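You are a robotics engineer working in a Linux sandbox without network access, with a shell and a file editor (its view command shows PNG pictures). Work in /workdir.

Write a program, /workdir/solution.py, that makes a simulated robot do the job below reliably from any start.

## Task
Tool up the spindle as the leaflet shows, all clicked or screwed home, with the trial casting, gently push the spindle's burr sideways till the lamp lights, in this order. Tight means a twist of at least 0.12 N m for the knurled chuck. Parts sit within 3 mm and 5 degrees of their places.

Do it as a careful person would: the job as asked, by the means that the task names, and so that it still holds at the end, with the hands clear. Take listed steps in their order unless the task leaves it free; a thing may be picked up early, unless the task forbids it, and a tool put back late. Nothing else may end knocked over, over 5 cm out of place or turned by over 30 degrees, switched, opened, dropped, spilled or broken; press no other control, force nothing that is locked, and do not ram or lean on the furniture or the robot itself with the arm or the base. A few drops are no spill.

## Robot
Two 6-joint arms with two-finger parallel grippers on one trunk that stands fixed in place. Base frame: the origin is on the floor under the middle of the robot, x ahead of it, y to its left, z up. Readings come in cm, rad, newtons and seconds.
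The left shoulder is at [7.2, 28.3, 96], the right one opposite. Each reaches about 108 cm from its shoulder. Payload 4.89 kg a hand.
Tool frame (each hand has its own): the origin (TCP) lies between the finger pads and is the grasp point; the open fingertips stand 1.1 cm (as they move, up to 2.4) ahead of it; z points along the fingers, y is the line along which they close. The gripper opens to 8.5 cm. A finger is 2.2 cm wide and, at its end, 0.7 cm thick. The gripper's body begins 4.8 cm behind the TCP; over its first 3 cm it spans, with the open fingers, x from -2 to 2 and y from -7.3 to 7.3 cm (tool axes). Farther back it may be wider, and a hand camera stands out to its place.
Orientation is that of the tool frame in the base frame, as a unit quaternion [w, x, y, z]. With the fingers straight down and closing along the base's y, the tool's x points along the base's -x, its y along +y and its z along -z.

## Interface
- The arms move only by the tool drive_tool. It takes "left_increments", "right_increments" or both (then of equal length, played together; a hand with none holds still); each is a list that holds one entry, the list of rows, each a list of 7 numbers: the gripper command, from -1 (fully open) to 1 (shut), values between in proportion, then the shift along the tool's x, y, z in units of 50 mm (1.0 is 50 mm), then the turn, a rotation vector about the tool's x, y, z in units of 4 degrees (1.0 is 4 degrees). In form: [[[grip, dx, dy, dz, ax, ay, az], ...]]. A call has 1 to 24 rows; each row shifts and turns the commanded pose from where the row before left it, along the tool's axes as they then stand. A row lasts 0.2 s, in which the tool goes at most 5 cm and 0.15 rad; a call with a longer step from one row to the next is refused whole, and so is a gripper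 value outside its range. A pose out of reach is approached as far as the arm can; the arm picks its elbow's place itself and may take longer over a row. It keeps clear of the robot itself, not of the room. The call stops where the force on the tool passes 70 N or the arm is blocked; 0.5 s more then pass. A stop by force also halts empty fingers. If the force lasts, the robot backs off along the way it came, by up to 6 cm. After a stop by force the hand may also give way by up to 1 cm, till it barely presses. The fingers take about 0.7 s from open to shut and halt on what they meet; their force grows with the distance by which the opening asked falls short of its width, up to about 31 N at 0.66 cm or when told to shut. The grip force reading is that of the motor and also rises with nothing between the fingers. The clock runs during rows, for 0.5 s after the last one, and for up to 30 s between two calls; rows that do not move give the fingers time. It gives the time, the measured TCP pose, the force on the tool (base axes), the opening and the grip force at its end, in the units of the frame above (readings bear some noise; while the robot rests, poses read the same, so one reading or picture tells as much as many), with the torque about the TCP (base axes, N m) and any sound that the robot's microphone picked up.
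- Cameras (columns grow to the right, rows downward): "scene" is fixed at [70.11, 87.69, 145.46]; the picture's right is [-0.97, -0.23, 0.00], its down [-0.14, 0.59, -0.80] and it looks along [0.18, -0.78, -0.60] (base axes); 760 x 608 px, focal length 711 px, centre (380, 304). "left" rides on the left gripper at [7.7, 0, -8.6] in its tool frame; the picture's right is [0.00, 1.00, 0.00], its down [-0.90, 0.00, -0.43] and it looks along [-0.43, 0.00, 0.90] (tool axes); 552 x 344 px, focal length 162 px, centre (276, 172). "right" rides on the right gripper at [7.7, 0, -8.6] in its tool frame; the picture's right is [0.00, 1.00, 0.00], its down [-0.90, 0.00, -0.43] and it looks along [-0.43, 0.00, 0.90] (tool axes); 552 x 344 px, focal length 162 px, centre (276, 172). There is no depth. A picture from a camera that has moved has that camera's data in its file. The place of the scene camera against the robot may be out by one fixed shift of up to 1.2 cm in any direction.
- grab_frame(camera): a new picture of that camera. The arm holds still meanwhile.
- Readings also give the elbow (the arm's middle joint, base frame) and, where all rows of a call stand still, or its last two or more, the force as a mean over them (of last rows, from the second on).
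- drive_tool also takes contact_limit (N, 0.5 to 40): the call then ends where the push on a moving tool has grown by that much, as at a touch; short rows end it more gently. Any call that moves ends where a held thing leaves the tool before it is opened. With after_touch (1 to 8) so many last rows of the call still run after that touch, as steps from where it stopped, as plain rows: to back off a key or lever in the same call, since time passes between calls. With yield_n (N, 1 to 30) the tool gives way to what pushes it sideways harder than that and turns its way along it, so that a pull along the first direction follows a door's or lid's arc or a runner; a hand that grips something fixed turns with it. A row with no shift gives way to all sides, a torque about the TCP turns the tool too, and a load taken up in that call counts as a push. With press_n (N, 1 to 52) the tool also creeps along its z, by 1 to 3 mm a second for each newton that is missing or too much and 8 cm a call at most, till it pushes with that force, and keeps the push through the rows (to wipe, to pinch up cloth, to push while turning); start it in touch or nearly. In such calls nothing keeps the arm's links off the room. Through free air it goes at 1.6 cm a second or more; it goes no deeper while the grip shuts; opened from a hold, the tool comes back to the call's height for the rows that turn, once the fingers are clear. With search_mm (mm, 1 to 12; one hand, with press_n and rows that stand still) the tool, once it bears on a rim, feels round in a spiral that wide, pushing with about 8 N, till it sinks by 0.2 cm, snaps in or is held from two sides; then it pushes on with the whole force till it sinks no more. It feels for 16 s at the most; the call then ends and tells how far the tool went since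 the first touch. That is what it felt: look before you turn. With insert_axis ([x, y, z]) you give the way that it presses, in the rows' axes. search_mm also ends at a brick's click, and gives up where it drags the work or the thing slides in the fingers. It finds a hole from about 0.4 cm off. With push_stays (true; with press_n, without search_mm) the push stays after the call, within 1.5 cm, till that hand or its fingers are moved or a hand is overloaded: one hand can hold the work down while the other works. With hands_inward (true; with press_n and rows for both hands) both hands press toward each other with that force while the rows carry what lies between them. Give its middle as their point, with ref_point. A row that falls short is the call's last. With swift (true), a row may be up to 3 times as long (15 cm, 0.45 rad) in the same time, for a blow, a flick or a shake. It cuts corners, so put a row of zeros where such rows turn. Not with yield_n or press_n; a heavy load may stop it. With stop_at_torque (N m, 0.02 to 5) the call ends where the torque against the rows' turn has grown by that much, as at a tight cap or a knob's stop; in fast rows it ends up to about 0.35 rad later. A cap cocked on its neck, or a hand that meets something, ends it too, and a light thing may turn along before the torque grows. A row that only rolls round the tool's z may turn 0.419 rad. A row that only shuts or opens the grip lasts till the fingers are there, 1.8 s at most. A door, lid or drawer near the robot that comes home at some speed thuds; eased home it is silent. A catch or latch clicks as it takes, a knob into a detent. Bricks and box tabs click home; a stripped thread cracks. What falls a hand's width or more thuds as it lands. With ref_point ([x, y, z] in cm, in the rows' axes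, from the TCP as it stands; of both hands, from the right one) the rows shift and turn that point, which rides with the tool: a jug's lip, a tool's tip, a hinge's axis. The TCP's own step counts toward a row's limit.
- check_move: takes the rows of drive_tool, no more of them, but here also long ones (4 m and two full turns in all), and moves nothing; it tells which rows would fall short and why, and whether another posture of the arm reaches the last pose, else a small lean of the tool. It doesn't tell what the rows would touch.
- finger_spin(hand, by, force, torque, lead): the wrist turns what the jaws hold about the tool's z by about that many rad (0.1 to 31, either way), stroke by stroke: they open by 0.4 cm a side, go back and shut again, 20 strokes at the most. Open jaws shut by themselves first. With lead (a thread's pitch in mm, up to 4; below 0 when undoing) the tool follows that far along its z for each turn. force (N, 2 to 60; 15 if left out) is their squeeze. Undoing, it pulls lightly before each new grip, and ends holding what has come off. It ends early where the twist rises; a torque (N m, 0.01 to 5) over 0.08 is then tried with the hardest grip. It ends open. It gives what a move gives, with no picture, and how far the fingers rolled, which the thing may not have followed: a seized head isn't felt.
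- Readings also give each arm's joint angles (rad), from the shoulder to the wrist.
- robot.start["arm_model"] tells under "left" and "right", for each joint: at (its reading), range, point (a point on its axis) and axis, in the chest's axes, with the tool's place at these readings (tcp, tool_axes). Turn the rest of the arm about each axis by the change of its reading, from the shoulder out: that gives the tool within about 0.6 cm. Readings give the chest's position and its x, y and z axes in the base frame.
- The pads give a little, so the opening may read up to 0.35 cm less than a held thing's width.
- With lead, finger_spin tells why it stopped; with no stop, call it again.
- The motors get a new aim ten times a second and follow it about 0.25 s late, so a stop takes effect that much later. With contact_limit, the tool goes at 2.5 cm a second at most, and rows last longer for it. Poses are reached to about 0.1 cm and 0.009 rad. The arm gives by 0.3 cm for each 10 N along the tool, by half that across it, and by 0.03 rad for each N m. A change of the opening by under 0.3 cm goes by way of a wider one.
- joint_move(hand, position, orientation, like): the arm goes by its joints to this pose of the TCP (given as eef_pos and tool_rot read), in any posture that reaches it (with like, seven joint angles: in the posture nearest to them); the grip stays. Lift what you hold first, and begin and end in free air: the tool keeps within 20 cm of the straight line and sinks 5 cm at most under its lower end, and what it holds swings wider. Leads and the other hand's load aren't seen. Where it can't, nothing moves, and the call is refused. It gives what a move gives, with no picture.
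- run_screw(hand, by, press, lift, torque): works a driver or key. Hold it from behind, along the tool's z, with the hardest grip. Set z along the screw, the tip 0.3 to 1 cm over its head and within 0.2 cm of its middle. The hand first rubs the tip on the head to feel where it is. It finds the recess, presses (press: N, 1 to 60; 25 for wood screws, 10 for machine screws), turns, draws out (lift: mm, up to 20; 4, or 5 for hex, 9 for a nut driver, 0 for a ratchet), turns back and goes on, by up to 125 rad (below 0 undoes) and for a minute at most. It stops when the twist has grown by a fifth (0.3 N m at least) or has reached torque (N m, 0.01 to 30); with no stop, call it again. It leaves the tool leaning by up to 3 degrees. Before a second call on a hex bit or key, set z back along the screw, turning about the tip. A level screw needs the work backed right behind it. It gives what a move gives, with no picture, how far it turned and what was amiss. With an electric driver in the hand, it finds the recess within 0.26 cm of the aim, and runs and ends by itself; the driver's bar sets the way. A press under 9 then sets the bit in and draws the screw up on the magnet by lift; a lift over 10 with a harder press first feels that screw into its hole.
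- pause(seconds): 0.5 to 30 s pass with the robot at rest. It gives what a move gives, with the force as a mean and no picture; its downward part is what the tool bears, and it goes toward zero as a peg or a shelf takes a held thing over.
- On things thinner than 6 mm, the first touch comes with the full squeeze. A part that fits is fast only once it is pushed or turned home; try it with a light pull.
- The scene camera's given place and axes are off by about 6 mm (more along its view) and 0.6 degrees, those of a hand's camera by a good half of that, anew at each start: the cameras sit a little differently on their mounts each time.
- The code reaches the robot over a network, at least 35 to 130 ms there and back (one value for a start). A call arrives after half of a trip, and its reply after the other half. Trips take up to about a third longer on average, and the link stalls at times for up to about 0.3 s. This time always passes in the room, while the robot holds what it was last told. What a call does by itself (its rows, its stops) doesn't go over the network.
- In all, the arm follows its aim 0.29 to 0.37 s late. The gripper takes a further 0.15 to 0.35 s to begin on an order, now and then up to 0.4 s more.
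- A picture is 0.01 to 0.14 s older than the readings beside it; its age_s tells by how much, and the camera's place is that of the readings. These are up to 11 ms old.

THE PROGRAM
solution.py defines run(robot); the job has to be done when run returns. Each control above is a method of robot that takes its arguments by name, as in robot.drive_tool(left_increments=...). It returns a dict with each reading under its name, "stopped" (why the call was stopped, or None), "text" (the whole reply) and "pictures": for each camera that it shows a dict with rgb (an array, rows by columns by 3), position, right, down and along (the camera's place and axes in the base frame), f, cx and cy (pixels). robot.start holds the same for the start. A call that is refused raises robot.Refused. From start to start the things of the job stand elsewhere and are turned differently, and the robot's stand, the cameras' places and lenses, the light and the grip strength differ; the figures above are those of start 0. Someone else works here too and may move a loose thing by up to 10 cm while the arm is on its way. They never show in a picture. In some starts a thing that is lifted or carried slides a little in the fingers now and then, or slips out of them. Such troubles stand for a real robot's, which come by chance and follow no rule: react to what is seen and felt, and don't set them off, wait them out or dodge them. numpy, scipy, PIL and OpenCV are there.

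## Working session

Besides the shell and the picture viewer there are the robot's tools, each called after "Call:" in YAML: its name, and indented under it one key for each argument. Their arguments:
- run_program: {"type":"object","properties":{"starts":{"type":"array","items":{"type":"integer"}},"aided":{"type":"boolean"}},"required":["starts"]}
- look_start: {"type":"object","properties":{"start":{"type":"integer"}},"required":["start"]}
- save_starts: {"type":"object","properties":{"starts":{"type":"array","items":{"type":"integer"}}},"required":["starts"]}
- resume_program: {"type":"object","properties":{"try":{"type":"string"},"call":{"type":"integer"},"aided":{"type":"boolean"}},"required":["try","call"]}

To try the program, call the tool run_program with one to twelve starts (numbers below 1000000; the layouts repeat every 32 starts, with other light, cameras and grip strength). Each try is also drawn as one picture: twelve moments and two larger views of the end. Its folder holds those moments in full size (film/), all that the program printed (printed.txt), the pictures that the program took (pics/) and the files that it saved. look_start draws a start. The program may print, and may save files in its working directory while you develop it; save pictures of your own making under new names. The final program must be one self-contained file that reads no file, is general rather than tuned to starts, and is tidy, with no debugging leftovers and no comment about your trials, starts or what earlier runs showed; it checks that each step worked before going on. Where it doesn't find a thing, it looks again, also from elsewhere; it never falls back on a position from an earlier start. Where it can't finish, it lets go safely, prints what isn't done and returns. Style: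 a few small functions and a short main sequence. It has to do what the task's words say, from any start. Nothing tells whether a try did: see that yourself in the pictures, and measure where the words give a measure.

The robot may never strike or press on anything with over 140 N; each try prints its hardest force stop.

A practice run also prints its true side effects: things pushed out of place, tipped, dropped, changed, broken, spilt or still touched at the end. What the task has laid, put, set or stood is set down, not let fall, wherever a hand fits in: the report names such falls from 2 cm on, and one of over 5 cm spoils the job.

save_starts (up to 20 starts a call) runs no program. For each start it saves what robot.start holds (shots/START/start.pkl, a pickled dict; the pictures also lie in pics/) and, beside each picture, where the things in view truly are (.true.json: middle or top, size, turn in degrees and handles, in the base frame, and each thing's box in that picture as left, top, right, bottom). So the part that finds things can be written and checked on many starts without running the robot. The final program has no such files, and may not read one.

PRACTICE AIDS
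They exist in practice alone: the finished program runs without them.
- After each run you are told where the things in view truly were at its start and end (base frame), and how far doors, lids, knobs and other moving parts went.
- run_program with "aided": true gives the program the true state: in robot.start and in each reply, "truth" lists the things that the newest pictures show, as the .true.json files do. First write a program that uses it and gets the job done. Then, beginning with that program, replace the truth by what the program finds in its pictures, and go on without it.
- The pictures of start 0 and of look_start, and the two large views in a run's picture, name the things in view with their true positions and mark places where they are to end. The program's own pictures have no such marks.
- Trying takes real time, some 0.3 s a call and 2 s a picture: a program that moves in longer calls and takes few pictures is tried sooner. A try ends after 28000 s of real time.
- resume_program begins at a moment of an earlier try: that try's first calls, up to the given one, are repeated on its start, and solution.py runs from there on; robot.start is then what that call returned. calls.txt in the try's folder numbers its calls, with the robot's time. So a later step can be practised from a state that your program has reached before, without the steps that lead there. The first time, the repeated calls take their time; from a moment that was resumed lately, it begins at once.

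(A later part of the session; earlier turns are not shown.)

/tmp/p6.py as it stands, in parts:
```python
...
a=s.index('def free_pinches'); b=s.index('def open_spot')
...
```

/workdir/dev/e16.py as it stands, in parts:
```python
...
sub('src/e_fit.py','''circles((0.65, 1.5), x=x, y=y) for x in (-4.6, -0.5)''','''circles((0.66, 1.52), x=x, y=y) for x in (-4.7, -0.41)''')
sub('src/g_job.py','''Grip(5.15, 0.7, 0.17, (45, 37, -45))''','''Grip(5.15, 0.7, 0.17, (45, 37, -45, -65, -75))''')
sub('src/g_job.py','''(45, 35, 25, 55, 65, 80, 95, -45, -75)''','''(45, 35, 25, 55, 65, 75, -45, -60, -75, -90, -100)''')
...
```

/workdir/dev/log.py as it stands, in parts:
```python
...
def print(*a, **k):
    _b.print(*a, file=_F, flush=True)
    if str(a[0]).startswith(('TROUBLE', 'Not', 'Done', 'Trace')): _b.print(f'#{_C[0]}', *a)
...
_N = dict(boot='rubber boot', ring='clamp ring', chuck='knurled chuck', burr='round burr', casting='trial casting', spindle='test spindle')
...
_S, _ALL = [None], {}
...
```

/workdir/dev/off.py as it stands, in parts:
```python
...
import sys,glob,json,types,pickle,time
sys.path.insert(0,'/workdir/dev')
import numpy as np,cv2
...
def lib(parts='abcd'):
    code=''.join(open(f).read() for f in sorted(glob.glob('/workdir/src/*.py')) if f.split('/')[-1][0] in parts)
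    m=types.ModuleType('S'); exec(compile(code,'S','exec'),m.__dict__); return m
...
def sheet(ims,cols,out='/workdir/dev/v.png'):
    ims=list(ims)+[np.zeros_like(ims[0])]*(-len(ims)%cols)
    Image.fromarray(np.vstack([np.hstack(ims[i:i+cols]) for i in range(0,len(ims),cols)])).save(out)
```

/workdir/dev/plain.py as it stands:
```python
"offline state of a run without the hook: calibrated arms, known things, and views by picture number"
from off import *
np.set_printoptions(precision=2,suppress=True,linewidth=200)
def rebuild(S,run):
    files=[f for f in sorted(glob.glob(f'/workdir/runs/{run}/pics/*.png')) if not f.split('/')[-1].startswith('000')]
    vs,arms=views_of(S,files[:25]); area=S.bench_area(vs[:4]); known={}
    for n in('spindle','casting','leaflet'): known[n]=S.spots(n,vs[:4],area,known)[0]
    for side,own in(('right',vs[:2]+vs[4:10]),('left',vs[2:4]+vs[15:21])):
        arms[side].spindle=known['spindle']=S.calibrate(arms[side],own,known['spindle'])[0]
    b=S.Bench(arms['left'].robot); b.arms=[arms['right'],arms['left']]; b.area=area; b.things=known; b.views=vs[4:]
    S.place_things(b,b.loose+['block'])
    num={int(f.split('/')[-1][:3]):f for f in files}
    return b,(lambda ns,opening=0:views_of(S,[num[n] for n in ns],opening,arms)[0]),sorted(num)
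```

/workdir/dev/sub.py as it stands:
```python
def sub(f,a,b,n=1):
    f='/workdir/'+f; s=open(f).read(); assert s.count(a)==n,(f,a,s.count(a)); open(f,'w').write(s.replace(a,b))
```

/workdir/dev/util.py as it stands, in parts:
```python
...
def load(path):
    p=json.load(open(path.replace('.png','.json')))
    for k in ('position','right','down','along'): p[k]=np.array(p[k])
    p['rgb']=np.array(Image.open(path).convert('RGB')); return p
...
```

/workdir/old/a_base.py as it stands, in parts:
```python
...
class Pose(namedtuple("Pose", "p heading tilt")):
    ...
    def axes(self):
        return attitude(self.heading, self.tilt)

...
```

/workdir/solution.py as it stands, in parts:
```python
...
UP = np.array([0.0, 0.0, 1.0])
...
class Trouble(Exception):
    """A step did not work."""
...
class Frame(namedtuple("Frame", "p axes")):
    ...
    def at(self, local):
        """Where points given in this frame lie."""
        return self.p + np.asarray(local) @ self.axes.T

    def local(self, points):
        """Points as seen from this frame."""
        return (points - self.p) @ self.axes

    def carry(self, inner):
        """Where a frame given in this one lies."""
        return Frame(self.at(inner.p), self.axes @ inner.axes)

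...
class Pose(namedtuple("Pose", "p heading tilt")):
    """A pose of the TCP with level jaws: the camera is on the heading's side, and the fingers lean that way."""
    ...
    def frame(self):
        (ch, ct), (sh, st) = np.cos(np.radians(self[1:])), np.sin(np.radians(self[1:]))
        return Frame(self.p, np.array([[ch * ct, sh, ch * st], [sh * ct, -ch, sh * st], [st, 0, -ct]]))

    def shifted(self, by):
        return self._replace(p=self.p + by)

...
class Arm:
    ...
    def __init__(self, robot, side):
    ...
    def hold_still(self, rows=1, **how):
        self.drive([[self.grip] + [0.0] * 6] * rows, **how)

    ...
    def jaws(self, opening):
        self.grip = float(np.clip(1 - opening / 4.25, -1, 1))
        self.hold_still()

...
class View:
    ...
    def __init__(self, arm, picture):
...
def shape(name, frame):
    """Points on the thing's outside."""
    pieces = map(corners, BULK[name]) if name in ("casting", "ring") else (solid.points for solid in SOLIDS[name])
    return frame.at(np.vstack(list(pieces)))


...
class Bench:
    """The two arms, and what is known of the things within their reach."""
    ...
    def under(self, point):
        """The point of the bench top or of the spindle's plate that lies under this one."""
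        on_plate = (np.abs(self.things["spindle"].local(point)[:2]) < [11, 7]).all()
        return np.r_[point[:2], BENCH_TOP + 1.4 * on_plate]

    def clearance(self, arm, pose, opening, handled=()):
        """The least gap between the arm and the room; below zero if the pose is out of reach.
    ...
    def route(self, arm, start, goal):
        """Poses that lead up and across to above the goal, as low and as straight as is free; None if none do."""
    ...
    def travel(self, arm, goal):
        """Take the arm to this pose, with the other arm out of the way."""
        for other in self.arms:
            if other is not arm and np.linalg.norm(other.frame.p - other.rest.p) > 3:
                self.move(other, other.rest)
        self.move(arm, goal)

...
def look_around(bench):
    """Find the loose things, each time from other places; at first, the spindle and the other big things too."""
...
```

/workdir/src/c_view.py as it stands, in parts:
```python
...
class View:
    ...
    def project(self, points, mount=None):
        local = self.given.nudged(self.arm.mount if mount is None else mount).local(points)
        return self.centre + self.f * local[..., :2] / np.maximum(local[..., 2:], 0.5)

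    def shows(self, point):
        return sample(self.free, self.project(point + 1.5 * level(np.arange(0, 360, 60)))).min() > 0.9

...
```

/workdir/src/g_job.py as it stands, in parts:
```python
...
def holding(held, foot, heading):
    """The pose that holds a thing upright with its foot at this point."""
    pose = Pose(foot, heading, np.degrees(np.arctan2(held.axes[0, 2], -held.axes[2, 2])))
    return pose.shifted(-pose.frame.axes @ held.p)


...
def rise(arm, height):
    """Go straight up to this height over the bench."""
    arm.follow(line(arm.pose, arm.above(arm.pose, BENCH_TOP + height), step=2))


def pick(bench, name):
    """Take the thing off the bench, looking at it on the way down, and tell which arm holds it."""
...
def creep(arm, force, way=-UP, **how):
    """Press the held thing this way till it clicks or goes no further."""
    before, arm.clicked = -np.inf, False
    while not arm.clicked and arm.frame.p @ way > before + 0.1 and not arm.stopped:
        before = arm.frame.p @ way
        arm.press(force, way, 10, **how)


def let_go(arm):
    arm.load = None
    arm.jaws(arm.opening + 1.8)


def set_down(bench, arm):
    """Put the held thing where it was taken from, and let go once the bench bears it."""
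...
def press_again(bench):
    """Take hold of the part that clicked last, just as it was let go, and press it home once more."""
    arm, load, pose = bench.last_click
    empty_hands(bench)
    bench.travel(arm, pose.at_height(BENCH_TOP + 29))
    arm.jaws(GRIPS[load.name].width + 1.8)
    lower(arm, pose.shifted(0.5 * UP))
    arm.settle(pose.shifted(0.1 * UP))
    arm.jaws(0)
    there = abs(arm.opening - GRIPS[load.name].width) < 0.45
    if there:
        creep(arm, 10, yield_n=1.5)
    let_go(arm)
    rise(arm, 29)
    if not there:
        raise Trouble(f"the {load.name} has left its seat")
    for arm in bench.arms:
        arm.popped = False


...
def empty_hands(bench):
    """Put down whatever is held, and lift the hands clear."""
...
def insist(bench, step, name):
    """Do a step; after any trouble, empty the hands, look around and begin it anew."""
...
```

Call:
run_program:
  starts: [19,4,9,26]
  aided: true

```text
start 19: the program ran to its end; ended at 1010 s after 503 calls; force stops 0; side effects: none; picture: runs/060_start19/film.png
truly, at the start (base frame, cm): rubber boot middle [78.4, -16.2, 75.6], turned 47.0 degrees; clamp ring middle [93.6, 1.9, 74.5], turned -20.0 degrees; knurled chuck middle [96.5, -6.3, 75.6], turned -96.0 degrees; round burr middle [76.7, -25.2, 76.4], turned 85.0 degrees; trial casting middle [76.0, 39.1, 76.3], turned 154.0 degrees; test spindle middle [75.0, 13.0, 79.4], turned -90.0 degrees; test spindle nose middle [75.0, 13.0, 88.5], turned to 0.0 degrees (shut -4.0, open 4.0); barrel burr middle [86.5, -20.0, 76.8], turned -90.0 degrees
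truly, at the end (base frame, cm): rubber boot middle [75.0, 13.0, 85.5], turned -163.0 degrees; clamp ring middle [93.6, 1.9, 74.5], turned -20.0 degrees; knurled chuck middle [96.5, -6.3, 75.6], turned -96.0 degrees; round burr middle [76.7, -25.2, 76.4], turned 85.0 degrees; trial casting middle [76.0, 39.1, 76.3], turned 154.0 degrees; test spindle middle [75.0, 13.0, 79.4], turned -90.0 degrees; test spindle nose middle [75.0, 13.0, 88.5], turned to 0.0 degrees (shut -4.0, open 4.0); tapered burr middle [86.5, -12.0, 76.9], turned -90.0 degrees; barrel burr middle [86.5, -20.0, 76.8], turned -90.0 degrees
truly, parts that move: test spindle nose turns from -4 (shut) to 4 (open) degrees: 0 at the start, 0 to 0 on the way, 0 at the end; test spindle gimbal turns from -4 (shut) to 4 (open) degrees: 0 at the start, 0 to 0 on the way, 0 at the end
#74 Done pick after rounds 1 lean 45
#101 Done drop at [9. 9. 2.] 121
#118 Done set_down
#157 Done pick after rounds 2 lean -75
#183 Done drop at [12.  9.  2.] 180
#200 Done set_down
#236 TROUBLE the boot has left the hand
#279 Done set_down
#323 Done set_down
#361 Done pick after rounds 5 lean -65
#387 Done drop at [ 9. 12.  2.] 180
#405 Done set_down
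#443 TROUBLE the boot is not in the fingers as it should be
#484 Done pick after rounds 3 lean -75
#503 Done mount

start 4: the program ran to its end; ended at 924 s after 443 calls; force stops 0; side effects: none; picture: runs/060_start4/film.png
truly, at the start (base frame, cm): rubber boot middle [72.0, -26.1, 75.6], turned -24.0 degrees; clamp ring middle [90.1, -3.7, 74.5], turned -95.0 degrees; knurled chuck middle [79.1, -32.5, 75.6], turned 74.0 degrees; round burr middle [85.1, -24.0, 76.4], turned 161.0 degrees; trial casting middle [86.1, 22.9, 76.3], turned -116.0 degrees; test spindle middle [75.0, -2.0, 79.4], turned -90.0 degrees; test spindle nose middle [75.0, -2.0, 88.5], turned to 0.0 degrees (shut -4.0, open 4.0); test spindle gimbal middle [75.0, -2.0, 84.6], turned to 0.0 degrees (shut -4.0, open 4.0); barrel burr middle [86.5, -35.0, 76.8], turned -90.0 degrees; tapered burr middle [86.5, -27.0, 76.9], turned -90.0 degrees
truly, at the end (base frame, cm): rubber boot middle [75.0, -2.0, 85.5], turned 4.0 degrees; clamp ring middle [90.1, -3.7, 74.5], turned -95.0 degrees; knurled chuck middle [79.1, -32.5, 75.6], turned 74.0 degrees; round burr middle [85.1, -24.0, 76.4], turned 161.0 degrees; trial casting middle [86.1, 22.9, 76.3], turned -116.0 degrees; test spindle middle [75.0, -2.0, 79.4], turned -90.0 degrees; test spindle nose middle [75.0, -2.0, 88.5], turned to 0.0 degrees (shut -4.0, open 4.0); test spindle gimbal middle [75.0, -2.0, 84.6], turned to 0.0 degrees (shut -4.0, open 4.0); tapered burr middle [86.5, -27.0, 76.9], turned -90.0 degrees; barrel burr middle [86.5, -35.0, 76.8], turned -90.0 degrees
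truly, parts that move: test spindle nose turns from -4 (shut) to 4 (open) degrees: 0 at the start, 0 to 0 on the way, 0 at the end; test spindle gimbal turns from -4 (shut) to 4 (open) degrees: 0 at the start, 0 to 0 on the way, 0 at the end
#73 Done pick after rounds 1 lean 45
#99 Done drop at [ 9. 10.  2.] 122
#117 Done set_down
#154 Done pick after rounds 2 lean -65
#181 Done drop at [9. 3. 4.] 147
#181 TROUBLE the boot was not found
#224 Done set_down
#258 TROUBLE the boot has left the hand
#304 Done set_down
#343 Done pick after rounds 5 lean -75
#369 Done drop at [13.  1.  2.] 173
#387 Done set_down
#425 Done pick after rounds 2 lean -75
#443 Done mount

start 9: the program ran to its end; ended at 945 s after 435 calls; force stops 0; side effects: none; picture: runs/060_start9/film.png
truly, at the start (base frame, cm): rubber boot middle [88.2, 14.2, 75.6], turned -172.0 degrees; clamp ring middle [76.1, -9.0, 74.5], turned 151.0 degrees; knurled chuck middle [76.7, 1.0, 75.6], turned -19.0 degrees; round burr middle [85.9, -26.0, 76.4], turned -136.0 degrees; trial casting middle [73.0, 41.3, 76.3], turned -161.0 degrees; test spindle middle [75.0, 18.0, 79.4], turned -90.0 degrees; test spindle nose middle [75.0, 18.0, 88.5], turned to 0.0 degrees (shut -4.0, open 4.0); test spindle gimbal middle [75.0, 18.0, 84.6], turned to 0.0 degrees (shut -4.0, open 4.0)
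truly, at the end (base frame, cm): rubber boot middle [75.0, 18.0, 85.5], turned 165.0 degrees; clamp ring middle [76.1, -9.0, 74.5], turned 151.0 degrees; knurled chuck middle [76.7, 1.0, 75.6], turned -19.0 degrees; round burr middle [85.9, -26.0, 76.4], turned -136.0 degrees; trial casting middle [73.0, 41.3, 76.3], turned -161.0 degrees; test spindle middle [75.0, 18.0, 79.4], turned -90.0 degrees; test spindle nose middle [75.0, 18.0, 88.5], turned to 0.0 degrees (shut -4.0, open 4.0); tapered burr middle [86.5, -7.0, 76.9], turned -90.0 degrees; barrel burr middle [86.5, -15.0, 76.8], turned -90.0 degrees
truly, parts that move: test spindle nose turns from -4 (shut) to 4 (open) degrees: 0 at the start, 0 to 0 on the way, 0 at the end; test spindle gimbal turns from -4 (shut) to 4 (open) degrees: 0 at the start, 0 to 0 on the way, 0 at the end
#72 Done pick after rounds 1 lean 45
#100 Done drop at [ 9. 10.  2.] 180
#115 Done set_down
#159 Done set_down
#201 Done pick after rounds 3 lean -75
#229 Done drop at [13. -4.  2.] 121
#246 Done set_down
#287 Done pick after rounds 2 lean -75
#314 Done drop at [12. 10.  2.] 180
#332 Done set_down
#376 Done set_down
#418 Done pick after rounds 3 lean -75
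#435 Done mount

start 26: the program ran to its end; ended at 619 s after 307 calls; force stops 0; side effects: none; picture: runs/060_start26/film.png
truly, at the start (base frame, cm): rubber boot middle [81.0, -11.9, 75.6], turned -142.0 degrees; clamp ring middle [93.0, -1.5, 74.5], turned 91.0 degrees; knurled chuck middle [86.5, -30.2, 75.6], turned 48.0 degrees; round burr middle [93.8, 5.5, 76.4], turned -169.0 degrees; trial casting middle [86.8, 33.1, 76.3], turned -26.0 degrees; test spindle middle [80.0, 8.0, 79.4], turned -90.0 degrees; test spindle nose middle [80.0, 8.0, 88.5], turned to 0.0 degrees (shut -4.0, open 4.0); test spindle gimbal middle [80.0, 8.0, 84.6], turned to 0.0 degrees (shut -4.0, open 4.0)
truly, at the end (base frame, cm): rubber boot middle [80.0, 8.0, 85.5], turned 90.0 degrees; clamp ring middle [93.0, -1.5, 74.5], turned 91.0 degrees; knurled chuck middle [86.5, -30.2, 75.6], turned 48.0 degrees; trial casting middle [86.8, 33.1, 76.3], turned -26.0 degrees; test spindle middle [80.0, 8.0, 79.4], turned -90.0 degrees; test spindle nose middle [80.0, 8.0, 88.5], turned to 0.0 degrees (shut -4.0, open 4.0); test spindle gimbal middle [80.0, 8.0, 84.6], turned to 0.0 degrees (shut -4.0, open 4.0); tapered burr middle [91.5, -17.0, 76.9], turned -90.0 degrees; barrel burr middle [91.5, -25.0, 76.8], turned -90.0 degrees
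truly, parts that move: test spindle nose turns from -4 (shut) to 4 (open) degrees: 0 at the start, 0 to 0 on the way, 0 at the end; test spindle gimbal turns from -4 (shut) to 4 (open) degrees: 0 at the start, 0 to 0 on the way, 0 at the end
#64 TROUBLE the boot is not where it was
#105 Done pick after rounds 2 lean 45
#130 Done drop at [17. -2.  2.] 0
#143 Done pick after rounds 1 lean 45
#170 Done drop at [20. -7.  2.] 122
#183 Done pick after rounds 1 lean -65
#208 Done drop at [13.  1.  2.] 122
#225 Done set_down
#266 Done pick after rounds 2 lean -75
#307 Done mount
```

```bash
cd /workdir; for s in 19 4 9; do echo == $s; grep "locate boot\|TROUBLE\|pinch\|heard\|stopped\|Done pick" runs/060_start$s/log.txt | cut -c1-170; done; echo == 26; tail -42 runs/060_start26/log.txt | grep -v "press=4 yield\|drive6 press" | cut -c1-150
```

```text
== 19
locate boot 0.88 [ 78.48 -16.27  74.  ] [0. 0. 1.] true [78.4, -16.2, 75.6] 0
Done pick after rounds 1 lean 45
locate boot 0.64 [85.09  4.57 76.83] [-0.52 -0.64 -0.57] true [84.3, 3.7, 76.1] 121
#101 pinch left -180 0 6.9 [77.75 -4.18 77.02]
locate boot 0.79 [78.01 -4.25 76.94] [-0.56 -0.64 -0.53] true [77.1, -5.2, 76.1] 121
Done pick after rounds 2 lean -75
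locate boot 0.59 [84.3   0.79 77.1 ] [-0.01  0.05 -1.  ] true [84.3, 0.9, 75.6] 180
#183 pinch left 30 0 6.9 [74.18 -4.85 76.91]
locate boot 0.68 [74.87 -4.99 76.94] [ 0.48  0.7  -0.53] true [75.6, -3.8, 76.2] 122
#226 pinch right 0 0 6.9 [75.26 -5.44 76.94]
  #234 t474.2 r drive2  p[75.27 -4.54 82.07] h56 t0 F[-0.4 -0.5  0.3] w0.01 foot [ -0.1  -17.95   7.03] stopped in row 2 (right hand): the held thing left the tool; the c
TROUBLE the boot has left the hand
locate boot 0.67 [75.34 -3.49 77.2 ] [-0. -0. -1.] true [75.4, -3.5, 75.6] 180
#263 pinch right 10 0 6.9 [75.82 -9.89 76.92]
locate boot 0.76 [76.21 -9.67 76.94] [ 0.57 -0.63 -0.53] true [77.1, -10.6, 76.2] 122
#306 pinch right -180 0 6.9 [76.01 -9.11 76.94]
locate boot 0.73 [75.94 -9.11 76.94] [ 0.29 -0.8  -0.53] true [76.4, -10.3, 76.2] 122
Done pick after rounds 5 lean -65
locate boot 0.78 [87.03  3.89 77.2 ] [ 0. -0. -1.] true [87.2, 3.9, 75.6] 180
#387 pinch left 160 0 6.9 [89.11 15.09 76.92]
locate boot 0.7 [89.79 14.85 76.94] [-0.12 -0.84 -0.53] true [89.7, 13.6, 76.2] 122
  #443 t891.3 r drive2  p[89.55 12.71 81.34] h82 t47 F[-0.1  0.1  0.6] w0.0 foot [14.83  1.97  7.07] stopped in row 2 (right hand): the held thing left the tool; the comm
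TROUBLE the boot is not in the fingers as it should be
locate boot 0.78 [90.18  9.7  76.94] [-0.28  0.8  -0.53] true [89.8, 11.0, 76.2] 122
Done pick after rounds 3 lean -75
  #500 t1006.4 l drive10 press=4 yield=1.5 p[73.71 12.24 85.67] h-150 t-75 F[-0.1  0.8  3.3] w5.03 foot [-0.06  0.16  9.95] heard: snap
== 4
locate boot 0.85 [ 71.92 -26.11  74.  ] [0. 0. 1.] true [72.0, -26.1, 75.6] 0
Done pick after rounds 1 lean 45
locate boot 0.68 [ 86.32 -10.86  76.94] [-0.85 -0.01 -0.53] true [85.1, -10.9, 76.2] 122
#99 pinch right 0 0 6.9 [ 79.2  -20.06  76.94]
locate boot 0.81 [ 79.08 -19.78  76.94] [-0.85 -0.04 -0.53] true [77.9, -19.9, 76.2] 122
Done pick after rounds 2 lean -65
locate boot 0.29 [ 77.94 -10.84  78.6 ] [-0. -0. -1.] true [77.7, -11.1, 77.6] 147
TROUBLE the boot was not found
locate boot 0.59 [ 78.32 -10.63  78.86] [-0.46 -0.26 -0.85] true [77.7, -11.1, 77.6] 147
#208 pinch right -50 0 7.0 [ 76.56 -22.26  77.49]
locate boot 0.68 [ 75.03 -23.12  77.2 ] [-0. -0. -1.] true [75.9, -22.9, 81.2] 147
#249 pinch right 70 0 6.9 [ 75.34 -22.58  76.92]
TROUBLE the boot has left the hand
locate boot 0.76 [ 67.22 -19.6   77.2 ] [-0. -0. -1.] true [67.3, -19.6, 75.6] 180
#285 pinch right -160 0 6.9 None
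#285 pinch right 60 0 6.9 None
#285 pinch right 70 0 6.9 None
#285 pinch right 180 0 6.9 None
#285 pinch right -40 0 6.9 None
#285 pinch right -120 0 6.9 None
#285 pinch right 50 0 6.9 None
#285 pinch right 140 0 6.9 None
#285 pinch right 10 0 6.9 None
#285 pinch right 20 0 6.9 None
#285 pinch right -130 0 6.9 None
#285 pinch right 0 0 6.9 None
#285 pinch right 40 0 6.9 None
#285 pinch right -140 0 6.9 None
#285 pinch right -170 0 6.9 None
#285 pinch right 30 0 6.9 None
#285 pinch right 100 0 6.9 None
#285 pinch right -80 0 6.9 None
#285 pinch right 90 0 6.9 None
#285 pinch right -110 0 6.9 None
#285 pinch right -30 0 6.9 None
#285 pinch right -10 0 6.9 None
#285 pinch right 150 0 6.9 None
#285 pinch right 170 0 6.9 None
#285 pinch right -100 0 6.9 None
#285 pinch right 80 0 6.9 None
#285 pinch right -150 0 6.9 None
#285 pinch right -60 0 6.9 None
#285 pinch right -50 0 6.9 None
#285 pinch right -70 0 6.9 None
#285 pinch right -90 0 6.9 None
#285 pinch right 110 0 6.9 None
#285 pinch right 160 0 6.9 None
#285 pinch right -20 0 6.9 None
#285 pinch right -40 -20 6.9 [ 78.99 -19.41  76.92]
locate boot 0.79 [ 78.92 -19.24  76.94] [-0.65  0.54 -0.53] true [78.0, -18.5, 76.2] 122
Done pick after rounds 5 lean -75
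locate boot 0.53 [ 76.24 -15.05  77.29] [-0.01  0.1  -1.  ] true [76.3, -15.0, 75.8] 173
#369 pinch right -180 0 6.9 [ 75.53 -20.39  77.06]
locate boot 0.78 [ 75.37 -20.61  76.94] [ 0.43  0.73 -0.53] true [76.2, -19.5, 76.2] 122
Done pick after rounds 2 lean -75
  #440 t920.2 r drive10 press=4 yield=1.5 p[74.32 -3.21 85.62] h-120 t-76 F[2.1 1.5 4. ] w5.19 foot [0.11 0.06 9.94] heard: snap
== 9
locate boot 0.96 [88.15 14.25 74.  ] [0. 0. 1.] true [88.2, 14.2, 75.6] 0
Done pick after rounds 1 lean 45
locate boot 0.66 [84.68  8.83 77.2 ] [ 0. -0. -1.] true [84.7, 8.8, 75.6] 180
#100 pinch left -90 0 6.9 [88.78 19.49 76.92]
locate boot 0.55 [88.5  19.31 76.94] [ 0.05 -0.85 -0.53] true [88.6, 18.0, 76.2] 122
#141 pinch left 0 0 6.9 [89.01 31.01 76.94]
locate boot 0.81 [89.02 30.95 76.94] [-0.73  0.43 -0.53] true [87.9, 31.7, 76.1] 121
Done pick after rounds 3 lean -75
locate boot 0.74 [70.18  3.8  76.94] [ 0.29  0.8  -0.53] true [70.6, 5.1, 76.1] 121
#229 pinch left 0 0 6.9 [76.09  5.43 76.94]
locate boot 0.61 [76.22  5.6  76.94] [ 0.01 -0.85 -0.53] true [76.2, 4.2, 76.2] 122
Done pick after rounds 2 lean -75
locate boot 0.72 [85.12  5.98 77.03] [ 0.   -0.01 -1.  ] true [85.1, 6.0, 75.6] 180
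#314 pinch left -180 0 6.9 [89.23 16.63 76.92]
locate boot 0.71 [89.48 16.53 76.94] [-0.01 -0.85 -0.53] true [89.5, 15.2, 76.2] 122
#358 pinch left -180 0 6.9 [86.87 33.96 76.94]
locate boot 0.76 [86.95 34.06 76.94] [-0.73  0.44 -0.53] true [85.9, 34.7, 76.1] 121
Done pick after rounds 3 lean -75
  #432 t940.7 l drive10 press=4 yield=1.5 p[73.75 17.27 85.72] h-150 t-75 F[-1.3  2.   3.1] w4.99 foot [-0.01  0.03  9.98] heard: snap
== 26
Done pick after rounds 2 lean -75
  #267 t533.7 r drive24  p[79.15 -1.31 97.62] h-80 t-17 F[ 0.3  0.1 -0.5] w5.11 foot [-0.81 -9.92 21.63] 
  #268 t536.4 r drive10  p[79.52  6.92 99.61] h-110 t-75 F[ 0.3 -1.  -1.1] w5.11 foot [-0.1   0.17 24.02] 
  #269 t538.3 r drive2 conta=8 p[79.52  6.77 97.57] h-110 t-75 F[ 1.4 -0.7  0.7] w5.11 foot [-0.09  0.01 21.98] 
  #270 look: held boot true-spindle [ 0.   0.  23.6] tilt 0 in tool [-0.38 -0.03  1.27]
  #271 t539.4 r joint0  p[79.58  6.78 96.37] h-110 t-75 F[ 0.4  0.2 -0.5] w5.11 foot [-0.03  0.02 20.78] 
  #272 t540.3 r joint0  p[79.57  6.78 95.96] h-110 t-75 F[ 0.3 -0.6 -0.5] w5.11 foot [-0.03  0.02 20.37] 
  #281 t564.8 r drive10 press=7 yield=1.5 p[79.56  6.82 85.48] h-110 t-75 F[0.9 1.3 6.9] w5.11 foot [-0.04  0.08  9.91] 
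  #282 t567.5 r drive10 press=10 yield=1.5 p[79.56  6.82 85.48] h-110 t-75 F[0.4 0.9 8.3] w5.11 foot [-0.04  0.08  9.91] 
  #295 t591.6 r joint0  p[79.55  6.59 96.31] h-110 t-75 F[ 0.8 -0.2 -0.1] w5.11 foot [-0.05 -0.17 20.73] 
  #296 t592.8 r joint0  p[79.54  6.59 95.95] h-110 t-75 F[ 0.2  0.  -0.6] w5.11 foot [-0.06 -0.17 20.37] 
  #305 t616.0 r drive1  p[79.55  6.62 85.38] h-110 t-75 F[ 0.9  0.  -0.8] w6.93  heard: pop
  #307 look: [('rubber boot', [80.0, 8.0, 85.5], 0), ('test spindle', [80.0, 8.0, 79.4], 0), ('test spindle nose', [80.0, 8.0, 88.5], None)] [0.0, 0.0
Done mount
```

```bash
cd /workdir; grep -n -B3 -A2 "pop" runs/060_start26/log.txt | cut -c1-170; echo; grep -c "heard:.*pop" runs/0[2-6]*/log.txt | grep -v ":0"; for f in $(grep -l "heard:.*pop" runs/0[3-5]*/log.txt); do echo == $f; grep -B1 -A3 "heard:.*pop" $f | cut -c1-170 | head -24; done; sed -n '/#279/,/#284/p;/#302/,/#305/p' runs/060_start26/log.txt | cut -c1-170
```

```text
152-  #302 t609.1 r drive10 press=4 yield=1.5 p[79.57  6.61 86.88] h-110 t-75 F[ 0.6 -0.3  0.6] w5.06 foot [-0.03 -0.15 11.3 ] 
153-  #303 t611.8 r drive10 press=4 yield=1.5 p[79.53  6.7  86.27] h-110 t-76 F[-0.2  2.1  3. ] w5.06 foot [-0.07 -0.04 10.7 ] 
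154-  #304 t614.5 r drive10 press=4 yield=1.5 p[79.56  6.76 85.52] h-110 t-75 F[-0.7  3.2  2.6] w5.06 foot [-0.04  0.01  9.95] heard: snap
155:  #305 t616.0 r drive1  p[79.55  6.62 85.38] h-110 t-75 F[ 0.9  0.  -0.8] w6.93  heard: pop
156-  #307 look: [('rubber boot', [80.0, 8.0, 85.5], 0), ('test spindle', [80.0, 8.0, 79.4], 0), ('test spindle nose', [80.0, 8.0, 88.5], None)] [0.0, 0.0]
157-Done mount

runs/039_start42/log.txt:1
runs/060_start26/log.txt:1
== runs/039_start42/log.txt
  #118 t258.1 l drive10 press=10 yield=1.5 p[74.7  18.46 86.66] h-60 t46 F[-0.4 -1.2  8.7] w5.87 foot [ 0.   -0.16 10.3 ] 
  #119 t260.1 l drive6 press=4 p[74.75 18.43 87.57] h-60 t46 F[ 0.2  0.1 -0.6] w5.87 foot [ 0.04 -0.19 11.21] heard: pop
  #120 t262.1 l drive6 press=4 p[74.74 18.44 88.44] h-60 t46 F[ 0.   0.6 -1.2] w5.87 foot [ 0.04 -0.18 12.08] 
  #121 t264.0 l drive6 press=4 p[74.74 18.46 89.34] h-60 t46 F[-0.4  0.6 -0.6] w5.87 foot [ 0.04 -0.15 12.98] 
  #122 t266.0 l drive6 press=4 p[74.75 18.43 90.28] h-60 t46 F[-0.4 -0.6 -1.1] w5.87 foot [ 0.05 -0.19 13.92] 
  #279 t559.4 r drive10 press=4 yield=1.5 p[79.57  6.82 85.49] h-110 t-75 F[-0.2  0.5  3.4] w5.11 foot [-0.03  0.06  9.91] 
  #280 t562.1 r drive10 press=4 yield=1.5 p[79.56  6.82 85.49] h-110 t-75 F[0.1 0.6 4.4] w5.11 foot [-0.04  0.07  9.91] 
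  #281 t564.8 r drive10 press=7 yield=1.5 p[79.56  6.82 85.48] h-110 t-75 F[0.9 1.3 6.9] w5.11 foot [-0.04  0.08  9.91] 
  #282 t567.5 r drive10 press=10 yield=1.5 p[79.56  6.82 85.48] h-110 t-75 F[0.4 0.9 8.3] w5.11 foot [-0.04  0.08  9.91] 
  #283 t569.6 r drive6 press=4 p[79.59  6.77 86.61] h-110 t-75 F[ 0.8 -0.6  0.2] w5.11 foot [-0.01  0.01 11.03] 
  #284 t571.5 r drive6 press=4 p[79.57  6.77 87.53] h-110 t-75 F[ 0.3 -0.1  0.3] w5.11 foot [-0.03  0.01 11.95] 
  #302 t609.1 r drive10 press=4 yield=1.5 p[79.57  6.61 86.88] h-110 t-75 F[ 0.6 -0.3  0.6] w5.06 foot [-0.03 -0.15 11.3 ] 
  #303 t611.8 r drive10 press=4 yield=1.5 p[79.53  6.7  86.27] h-110 t-76 F[-0.2  2.1  3. ] w5.06 foot [-0.07 -0.04 10.7 ] 
  #304 t614.5 r drive10 press=4 yield=1.5 p[79.56  6.76 85.52] h-110 t-75 F[-0.7  3.2  2.6] w5.06 foot [-0.04  0.01  9.95] heard: snap
  #305 t616.0 r drive1  p[79.55  6.62 85.38] h-110 t-75 F[ 0.9  0.  -0.8] w6.93  heard: pop
```

```bash
cd /workdir; cat > /tmp/p7.py <<'EOF'
import sys; sys.path.insert(0,'/workdir/dev')
from sub import sub
sub('src/g_job.py','''        creep(arm, 10, yield_n=1.5)
    let_go(arm)
    rise(arm, 29)
    if not there:
        raise Trouble(f"the {load.name} has left its seat")
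    for arm in bench.arms:
        arm.popped = False
''','''        creep(arm, 10, yield_n=1.5)
        for either in bench.arms:
            either.popped = False
    let_go(arm)
    rise(arm, 29)
    if arm.popped or not there:
        raise Trouble(f"the {load.name} has left its seat")
''')
EOF
python3 /tmp/p7.py
cat > dev/x18.py <<'EOF'
def _run(robot):
    bench = Bench(robot); rng = np.random.default_rng(int(abs(robot.start['pictures']['left']['rgb'].astype(int).sum())) + SEED)
    look_around(bench); sp = bench.things['spindle']; rounds = [0]; home = dict(bench.things)
    def dropper(bench, name):
        rounds[0] += 1
        arm = pick(bench, name); print('Done pick', name, 'after rounds', rounds[0], 'lean', round(holding(arm.load.frame, 0 * UP, 0).tilt)); rounds[0] = 0
        if not todo.pop(): return set_down(bench, arm)
        for _ in range(3000):
            p = bench.under(sp.at([rng.uniform(-6, 13), rng.uniform(-5, 9.5), 0]))
            pose = Pose(p, arm.pose.heading + rng.uniform(-90, 90), rng.uniform(-40, 60)); f = pose.frame.carry(arm.load.frame)
            if name != 'ring' and f.axes[2, 2] > 0.75: continue
            pose = pose.shifted((p[2] + rng.uniform(0.3, 1.6) - shape(name, f)[:, 2].min()) * UP)
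            if 0.1 < min(bench.clearance(arm, pose.shifted(z * UP), arm.opening + 0.8) for z in (0, 3, 6)) < 0.9 and bench.route(arm, arm.pose, pose): break
        bench.travel(arm, pose); arm.load = None; arm.jaws(arm.opening + 0.8); arm.hold_still(5); rise(arm, 29); arm.jaws(0); look_around(bench)
        t = _ALL[_N[name]]; print('Done drop at', sp.local(np.array(t['centre'])).round(), t.get('tilt'))
    for name, n in (('chuck', 2), ('burr', 2), ('ring', 1)):
        todo = [0] + [1] * n
        try:
            while todo: insist(bench, dropper, name)
        except Trouble as e: print('Not done', name, e); rounds[0] = 0
        empty_hands(bench)
def _trouble2(self, *a):
    Exception.__init__(self, *a)
    if 'no hand can' not in a[0]: print('TROUBLE', str(a[0])[:70])
Trouble.__init__ = _trouble2
SEED, ATTEMPTS = 1, 4
EOF
cat src/*.py dev/log.py dev/x18.py > solution.py
```

```text
(no output)
```

Call:
run_program:
  starts: [3,12,20]
  aided: true

```text
start 3: the program ran to its end; ended at 1103 s after 519 calls; force stops 0; side effects: none; picture: runs/061_start3/film.png
truly, at the start (base frame, cm): rubber boot middle [73.7, -36.8, 75.6], turned 129.0 degrees; clamp ring middle [87.0, -45.6, 74.5], turned -104.0 degrees; knurled chuck middle [107.0, -32.9, 75.6], turned 116.0 degrees; round burr middle [84.6, -16.3, 76.4], turned -100.0 degrees; trial casting middle [86.5, 23.7, 76.3], turned 26.0 degrees; test spindle middle [80.0, -2.0, 79.4], turned -90.0 degrees; test spindle nose middle [80.0, -2.0, 88.5], turned to 0.0 degrees (shut -4.0, open 4.0); test spindle gimbal middle [80.0, -2.0, 84.6], turned to 0.0 degrees (shut -4.0, open 4.0)
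truly, at the end (base frame, cm): rubber boot middle [73.7, -36.8, 75.6], turned 129.0 degrees; clamp ring middle [87.0, -5.0, 76.0], turned 141.0 degrees; knurled chuck middle [83.5, -9.5, 76.5], turned 25.0 degrees; round burr middle [88.8, -1.4, 74.6], turned -175.0 degrees; trial casting middle [86.5, 23.7, 76.3], turned 26.0 degrees; test spindle middle [80.0, -2.0, 79.4], turned -90.0 degrees; test spindle nose middle [80.0, -2.0, 88.5], turned to 0.0 degrees (shut -4.0, open 4.0); test spindle gimbal middle [80.0, -2.0, 84.6], turned to -0.0 degrees (shut -4.0, open 4.0); leaflet middle [111.5, 22.0, 87.3], turned -95.0 degrees
truly, parts that move: test spindle nose turns from -4 (shut) to 4 (open) degrees: 0 at the start, -0.7 to 0 on the way, 0 at the end; test spindle gimbal turns from -4 (shut) to 4 (open) degrees: 0 at the start, 0 to 0.3 on the way, -0 at the end
#66 TROUBLE the chuck is not where it was
#107 Done pick chuck after rounds 2 lean 45
#135 Done drop at [8. 3. 3.] 98
#143 TROUBLE the chuck is not where it was
#178 TROUBLE the chuck is not where it was
#215 Done pick chuck after rounds 3 lean 55
#218 TROUBLE the right arm did not arrive (stopped in row 5 (right hand): the force
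#260 TROUBLE the chuck is not where it was
#260 Not done chuck the chuck is not where it was
#278 Done pick burr after rounds 1 lean 10
#304 Done drop at [-1.  8.  1.] 83
#383 Not done burr no hand can take the burr as it lies
#403 Done pick ring after rounds 1 lean 45
#431 Done drop at [3. 7. 2.] 2
#431 TROUBLE the ring was not found
#459 TROUBLE the ring was not found
#486 TROUBLE the ring was not found
#513 TROUBLE the ring was not found
#513 Not done ring the ring was not found

start 12: the program ran to its end; ended at 1105 s after 534 calls; force stops 0; side effects: none; picture: runs/061_start12/film.png
truly, at the start (base frame, cm): rubber boot middle [96.9, 2.6, 75.6], turned 167.0 degrees; clamp ring middle [75.0, -25.5, 74.5], turned -16.0 degrees; knurled chuck middle [71.6, -36.3, 75.6], turned 13.0 degrees; round burr middle [90.2, -14.3, 76.4], turned 171.0 degrees; trial casting middle [81.0, 42.3, 76.3], turned -126.0 degrees; test spindle middle [80.0, 3.0, 79.4], turned -90.0 degrees; test spindle nose middle [80.0, 3.0, 88.5], turned to 0.0 degrees (shut -4.0, open 4.0); test spindle gimbal middle [80.0, 3.0, 84.6], turned to 0.0 degrees (shut -4.0, open 4.0)
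truly, at the end (base frame, cm): rubber boot middle [96.9, 2.6, 75.6], turned 167.0 degrees; clamp ring middle [86.3, 0.5, 75.9], turned -104.0 degrees; knurled chuck middle [88.9, -8.6, 75.6], turned 179.0 degrees; round burr middle [85.1, -10.0, 74.6], turned 109.0 degrees; trial casting middle [81.0, 42.3, 76.3], turned -126.0 degrees; test spindle middle [80.0, 3.0, 79.4], turned -90.0 degrees; test spindle nose middle [80.0, 3.0, 88.5], turned to 0.0 degrees (shut -4.0, open 4.0); test spindle gimbal middle [80.0, 3.0, 84.6], turned to 0.0 degrees (shut -4.0, open 4.0); leaflet middle [105.5, 29.6, 87.3], turned -95.0 degrees
truly, parts that move: test spindle nose turns from -4 (shut) to 4 (open) degrees: 0 at the start, 0 to 0 on the way, 0 at the end; test spindle gimbal turns from -4 (shut) to 4 (open) degrees: 0 at the start, 0 to 0 on the way, 0 at the end
#72 TROUBLE the chuck is not in the fingers as it should be
#106 TROUBLE the chuck is not where it was
#145 Done pick chuck after rounds 3 lean 55
#172 Done drop at [11.  9.  1.] 98
#228 Done pick chuck after rounds 2 lean 55
#253 Done drop at [12.  9.  2.] 0
#266 Done pick chuck after rounds 1 lean 45
#294 Done pick burr after rounds 1 lean 10
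#320 Done drop at [13.  5.  1.] 83
#400 Not done burr no hand can take the burr as it lies
#420 Done pick ring after rounds 1 lean 45
#448 Done drop at [2. 6. 2.] 0
#448 TROUBLE the ring was not found
#475 TROUBLE the ring was not found
#502 TROUBLE the ring was not found
#528 TROUBLE the ring was not found
#528 Not done ring the ring was not found

start 20: the program ran to its end; ended at 769 s after 408 calls; force stops 0; side effects: none; picture: runs/061_start20/film.png
truly, at the start (base frame, cm): rubber boot middle [96.0, -6.9, 75.6], turned 32.0 degrees; clamp ring middle [82.8, -22.1, 74.5], turned -60.0 degrees; knurled chuck middle [91.4, -36.1, 75.6], turned -5.0 degrees; round burr middle [75.1, -11.4, 76.4], turned -80.0 degrees; trial casting middle [90.8, 31.3, 76.3], turned 67.0 degrees; test spindle middle [85.0, 8.0, 79.4], turned -90.0 degrees; test spindle nose middle [85.0, 8.0, 88.5], turned to 0.0 degrees (shut -4.0, open 4.0); test spindle gimbal middle [85.0, 8.0, 84.6], turned to 0.0 degrees (shut -4.0, open 4.0)
truly, at the end (base frame, cm): rubber boot middle [96.0, -6.9, 75.6], turned 32.0 degrees; clamp ring middle [86.7, -6.9, 74.5], turned 14.0 degrees; knurled chuck middle [82.0, -6.1, 75.6], turned -108.0 degrees; round burr middle [88.0, -12.8, 74.6], turned -35.0 degrees; trial casting middle [90.8, 31.3, 76.3], turned 67.0 degrees; test spindle middle [85.0, 8.0, 79.4], turned -90.0 degrees; test spindle nose middle [85.0, 8.0, 88.5], turned to 0.0 degrees (shut -4.0, open 4.0); tapered burr middle [96.5, -17.0, 76.9], turned -90.0 degrees; barrel burr middle [96.5, -25.0, 76.8], turned -90.0 degrees
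truly, parts that move: test spindle nose turns from -4 (shut) to 4 (open) degrees: 0 at the start, 0 to 0 on the way, 0 at the end; test spindle gimbal turns from -4 (shut) to 4 (open) degrees: 0 at the start, 0 to 0 on the way, 0 at the end
#72 Done pick chuck after rounds 1 lean 45
#100 Done drop at [  6. -12.   1.] 98
#100 TROUBLE the chuck was not found
#139 Done pick chuck after rounds 2 lean 55
#166 Done drop at [14. -3.  2.] 0
#178 Done pick chuck after rounds 1 lean 45
#206 Done pick burr after rounds 1 lean 10
#235 Done drop at [-7. -3.  2.] 83
#244 TROUBLE the burr is not in the fingers as it should be
#284 Done pick burr after rounds 2 lean 45
#312 Done drop at [21.  3.  1.] 83
#326 Done pick burr after rounds 1 lean 45
#355 Done pick ring after rounds 1 lean 45
#380 Done drop at [15.  2.  0.] 0
#392 Done pick ring after rounds 1 lean 37
```

```bash
cd /workdir; echo == 3; sed -n '/Done drop at \[8/,$p' runs/061_start3/log.txt | grep "locate chuck\|fit chuck\|grasp chuck" | head -14 | cut -c1-150; for s in 3 12; do echo == $s; sed -n '/Done pick burr/,/Not done burr/p' runs/061_start$s/log.txt | grep "locate burr\|pinch\|stopped" | cut -c1-170 | uniq -w 11 -c | head -12; grep "locate ring" runs/061_start$s/log.txt | tail -4 | cut -c1-150; done; ls runs/061_start3/pics | grep png | tail -18 | tr '\n' ' ';  ls runs/061_start12/pics | grep png | tail -9 | tr '\n' ' '
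```

```text
== 3
#135 grasp chuck right -61 55 2
  #139 fit chuck share 0.54 err [-0.1   0.02 -0.07] tilt est 98.0 true 98
  #141 fit chuck share 0.39 err [-0.08 -0.01 -0.07] tilt est 98.0 true 98
  #143 fit chuck share 0.32 err [-0.12  0.   -0.07] tilt est 98.0 true 98
locate chuck 0.48 [82.65 -8.25 76.75] [ 0.5  -0.85 -0.14] true [83.5, -9.6, 76.6] 98
#169 grasp chuck right -60 55 2
  #174 fit chuck share 0.52 err [-0.09  0.02 -0.07] tilt est 98.0 true 98
  #176 fit chuck share 0.38 err [-0.06 -0.03 -0.07] tilt est 98.0 true 98
  #178 fit chuck share 0.30 err [-0.1  -0.03 -0.07] tilt est 98.0 true 98
locate chuck 0.49 [82.67 -8.21 76.75] [ 0.49 -0.86 -0.14] true [83.5, -9.6, 76.6] 98
#203 grasp chuck right -60 55 2
  #207 fit chuck share 0.57 err [-0.13  0.04 -0.07] tilt est 98.0 true 98
  #209 fit chuck share 0.38 err [-0.07 -0.01 -0.07] tilt est 98.0 true 98
  #211 fit chuck share 0.35 err [-0.11 -0.01 -0.07] tilt est 98.0 true 98
== 3
      4 locate burr 0.56 [88.43  0.97 74.27] [-0.08 -0.99  0.12] true [88.3, -1.4, 74.6] 83
locate ring 0 None None true [87.0, -5.0, 76.0] 2
locate ring 0.27 [87.31 -4.78 75.01] [-0.32 -0.12  0.94] true [87.0, -5.0, 76.0] 2
locate ring 0.29 [101.29 -58.62  76.59] [-0.02 -0.78  0.62] true [87.0, -5.0, 76.0] 2
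locate ring 0 None None true [87.0, -5.0, 76.0] 2
== 12
      4 locate burr 0.48 [ 83.01 -10.84  74.27] [0.94 0.31 0.12] true [85.1, -10.0, 74.6] 83
locate ring 0 None None true [86.3, 0.5, 75.9] 0
locate ring 0.38 [86.38  0.43 75.4 ] [0. 0. 1.] true [86.3, 0.5, 75.9] 0
locate ring 0.09 [112.36 -54.26  74.  ] [0. 0. 1.] true [86.3, 0.5, 75.9] 0
locate ring 0 None None true [86.3, 0.5, 75.9] 0
519_right.png 521_right.png 523_right.png 525_right.png 527_right.png 532_left.png 534_left.png 536_left.png 538_left.png 549_right.png 551_right.png 553_right.png 555_right.png 557_right.png 560_left.png 562_left.png 564_left.png 566_left.png 563_right.png 565_right.png 567_right.png 569_right.png 571_right.png 574_left.png 576_left.png 578_left.png 580_left.png 
```

```bash
cd /workdir/dev; cat > t37.py <<'EOF'
from plain import *
S=lib('abcdefg'); ims=[]
for run,p in(('061_start12',[86.3,0.5,75.9]),('061_start3',[87,-5,76])):
    b,views,nums=rebuild(S,run); vs=[v for v in views(nums[-18:]) if v.shows(np.array(p))]; vs.sort(key=lambda v:np.linalg.norm(v.given.p-p))
    for feat in (None,'dark','cool'):
      for v in vs[:6]:
        c=v.project(np.array(p)); z=4; M=np.array([[z,0,-(c[0]-37)*z],[0,z,-(c[1]-22)*z]],float)
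        src=v.raw if feat is None else np.dstack([np.clip(getattr(v,feat)*170+30,0,255).astype('u1')]*3)
        ims.append(cv2.warpAffine(src,M,(296,176),flags=cv2.INTER_CUBIC))
sheet(ims,6)
EOF
python3 t37.py
```

```text
(no output)
```

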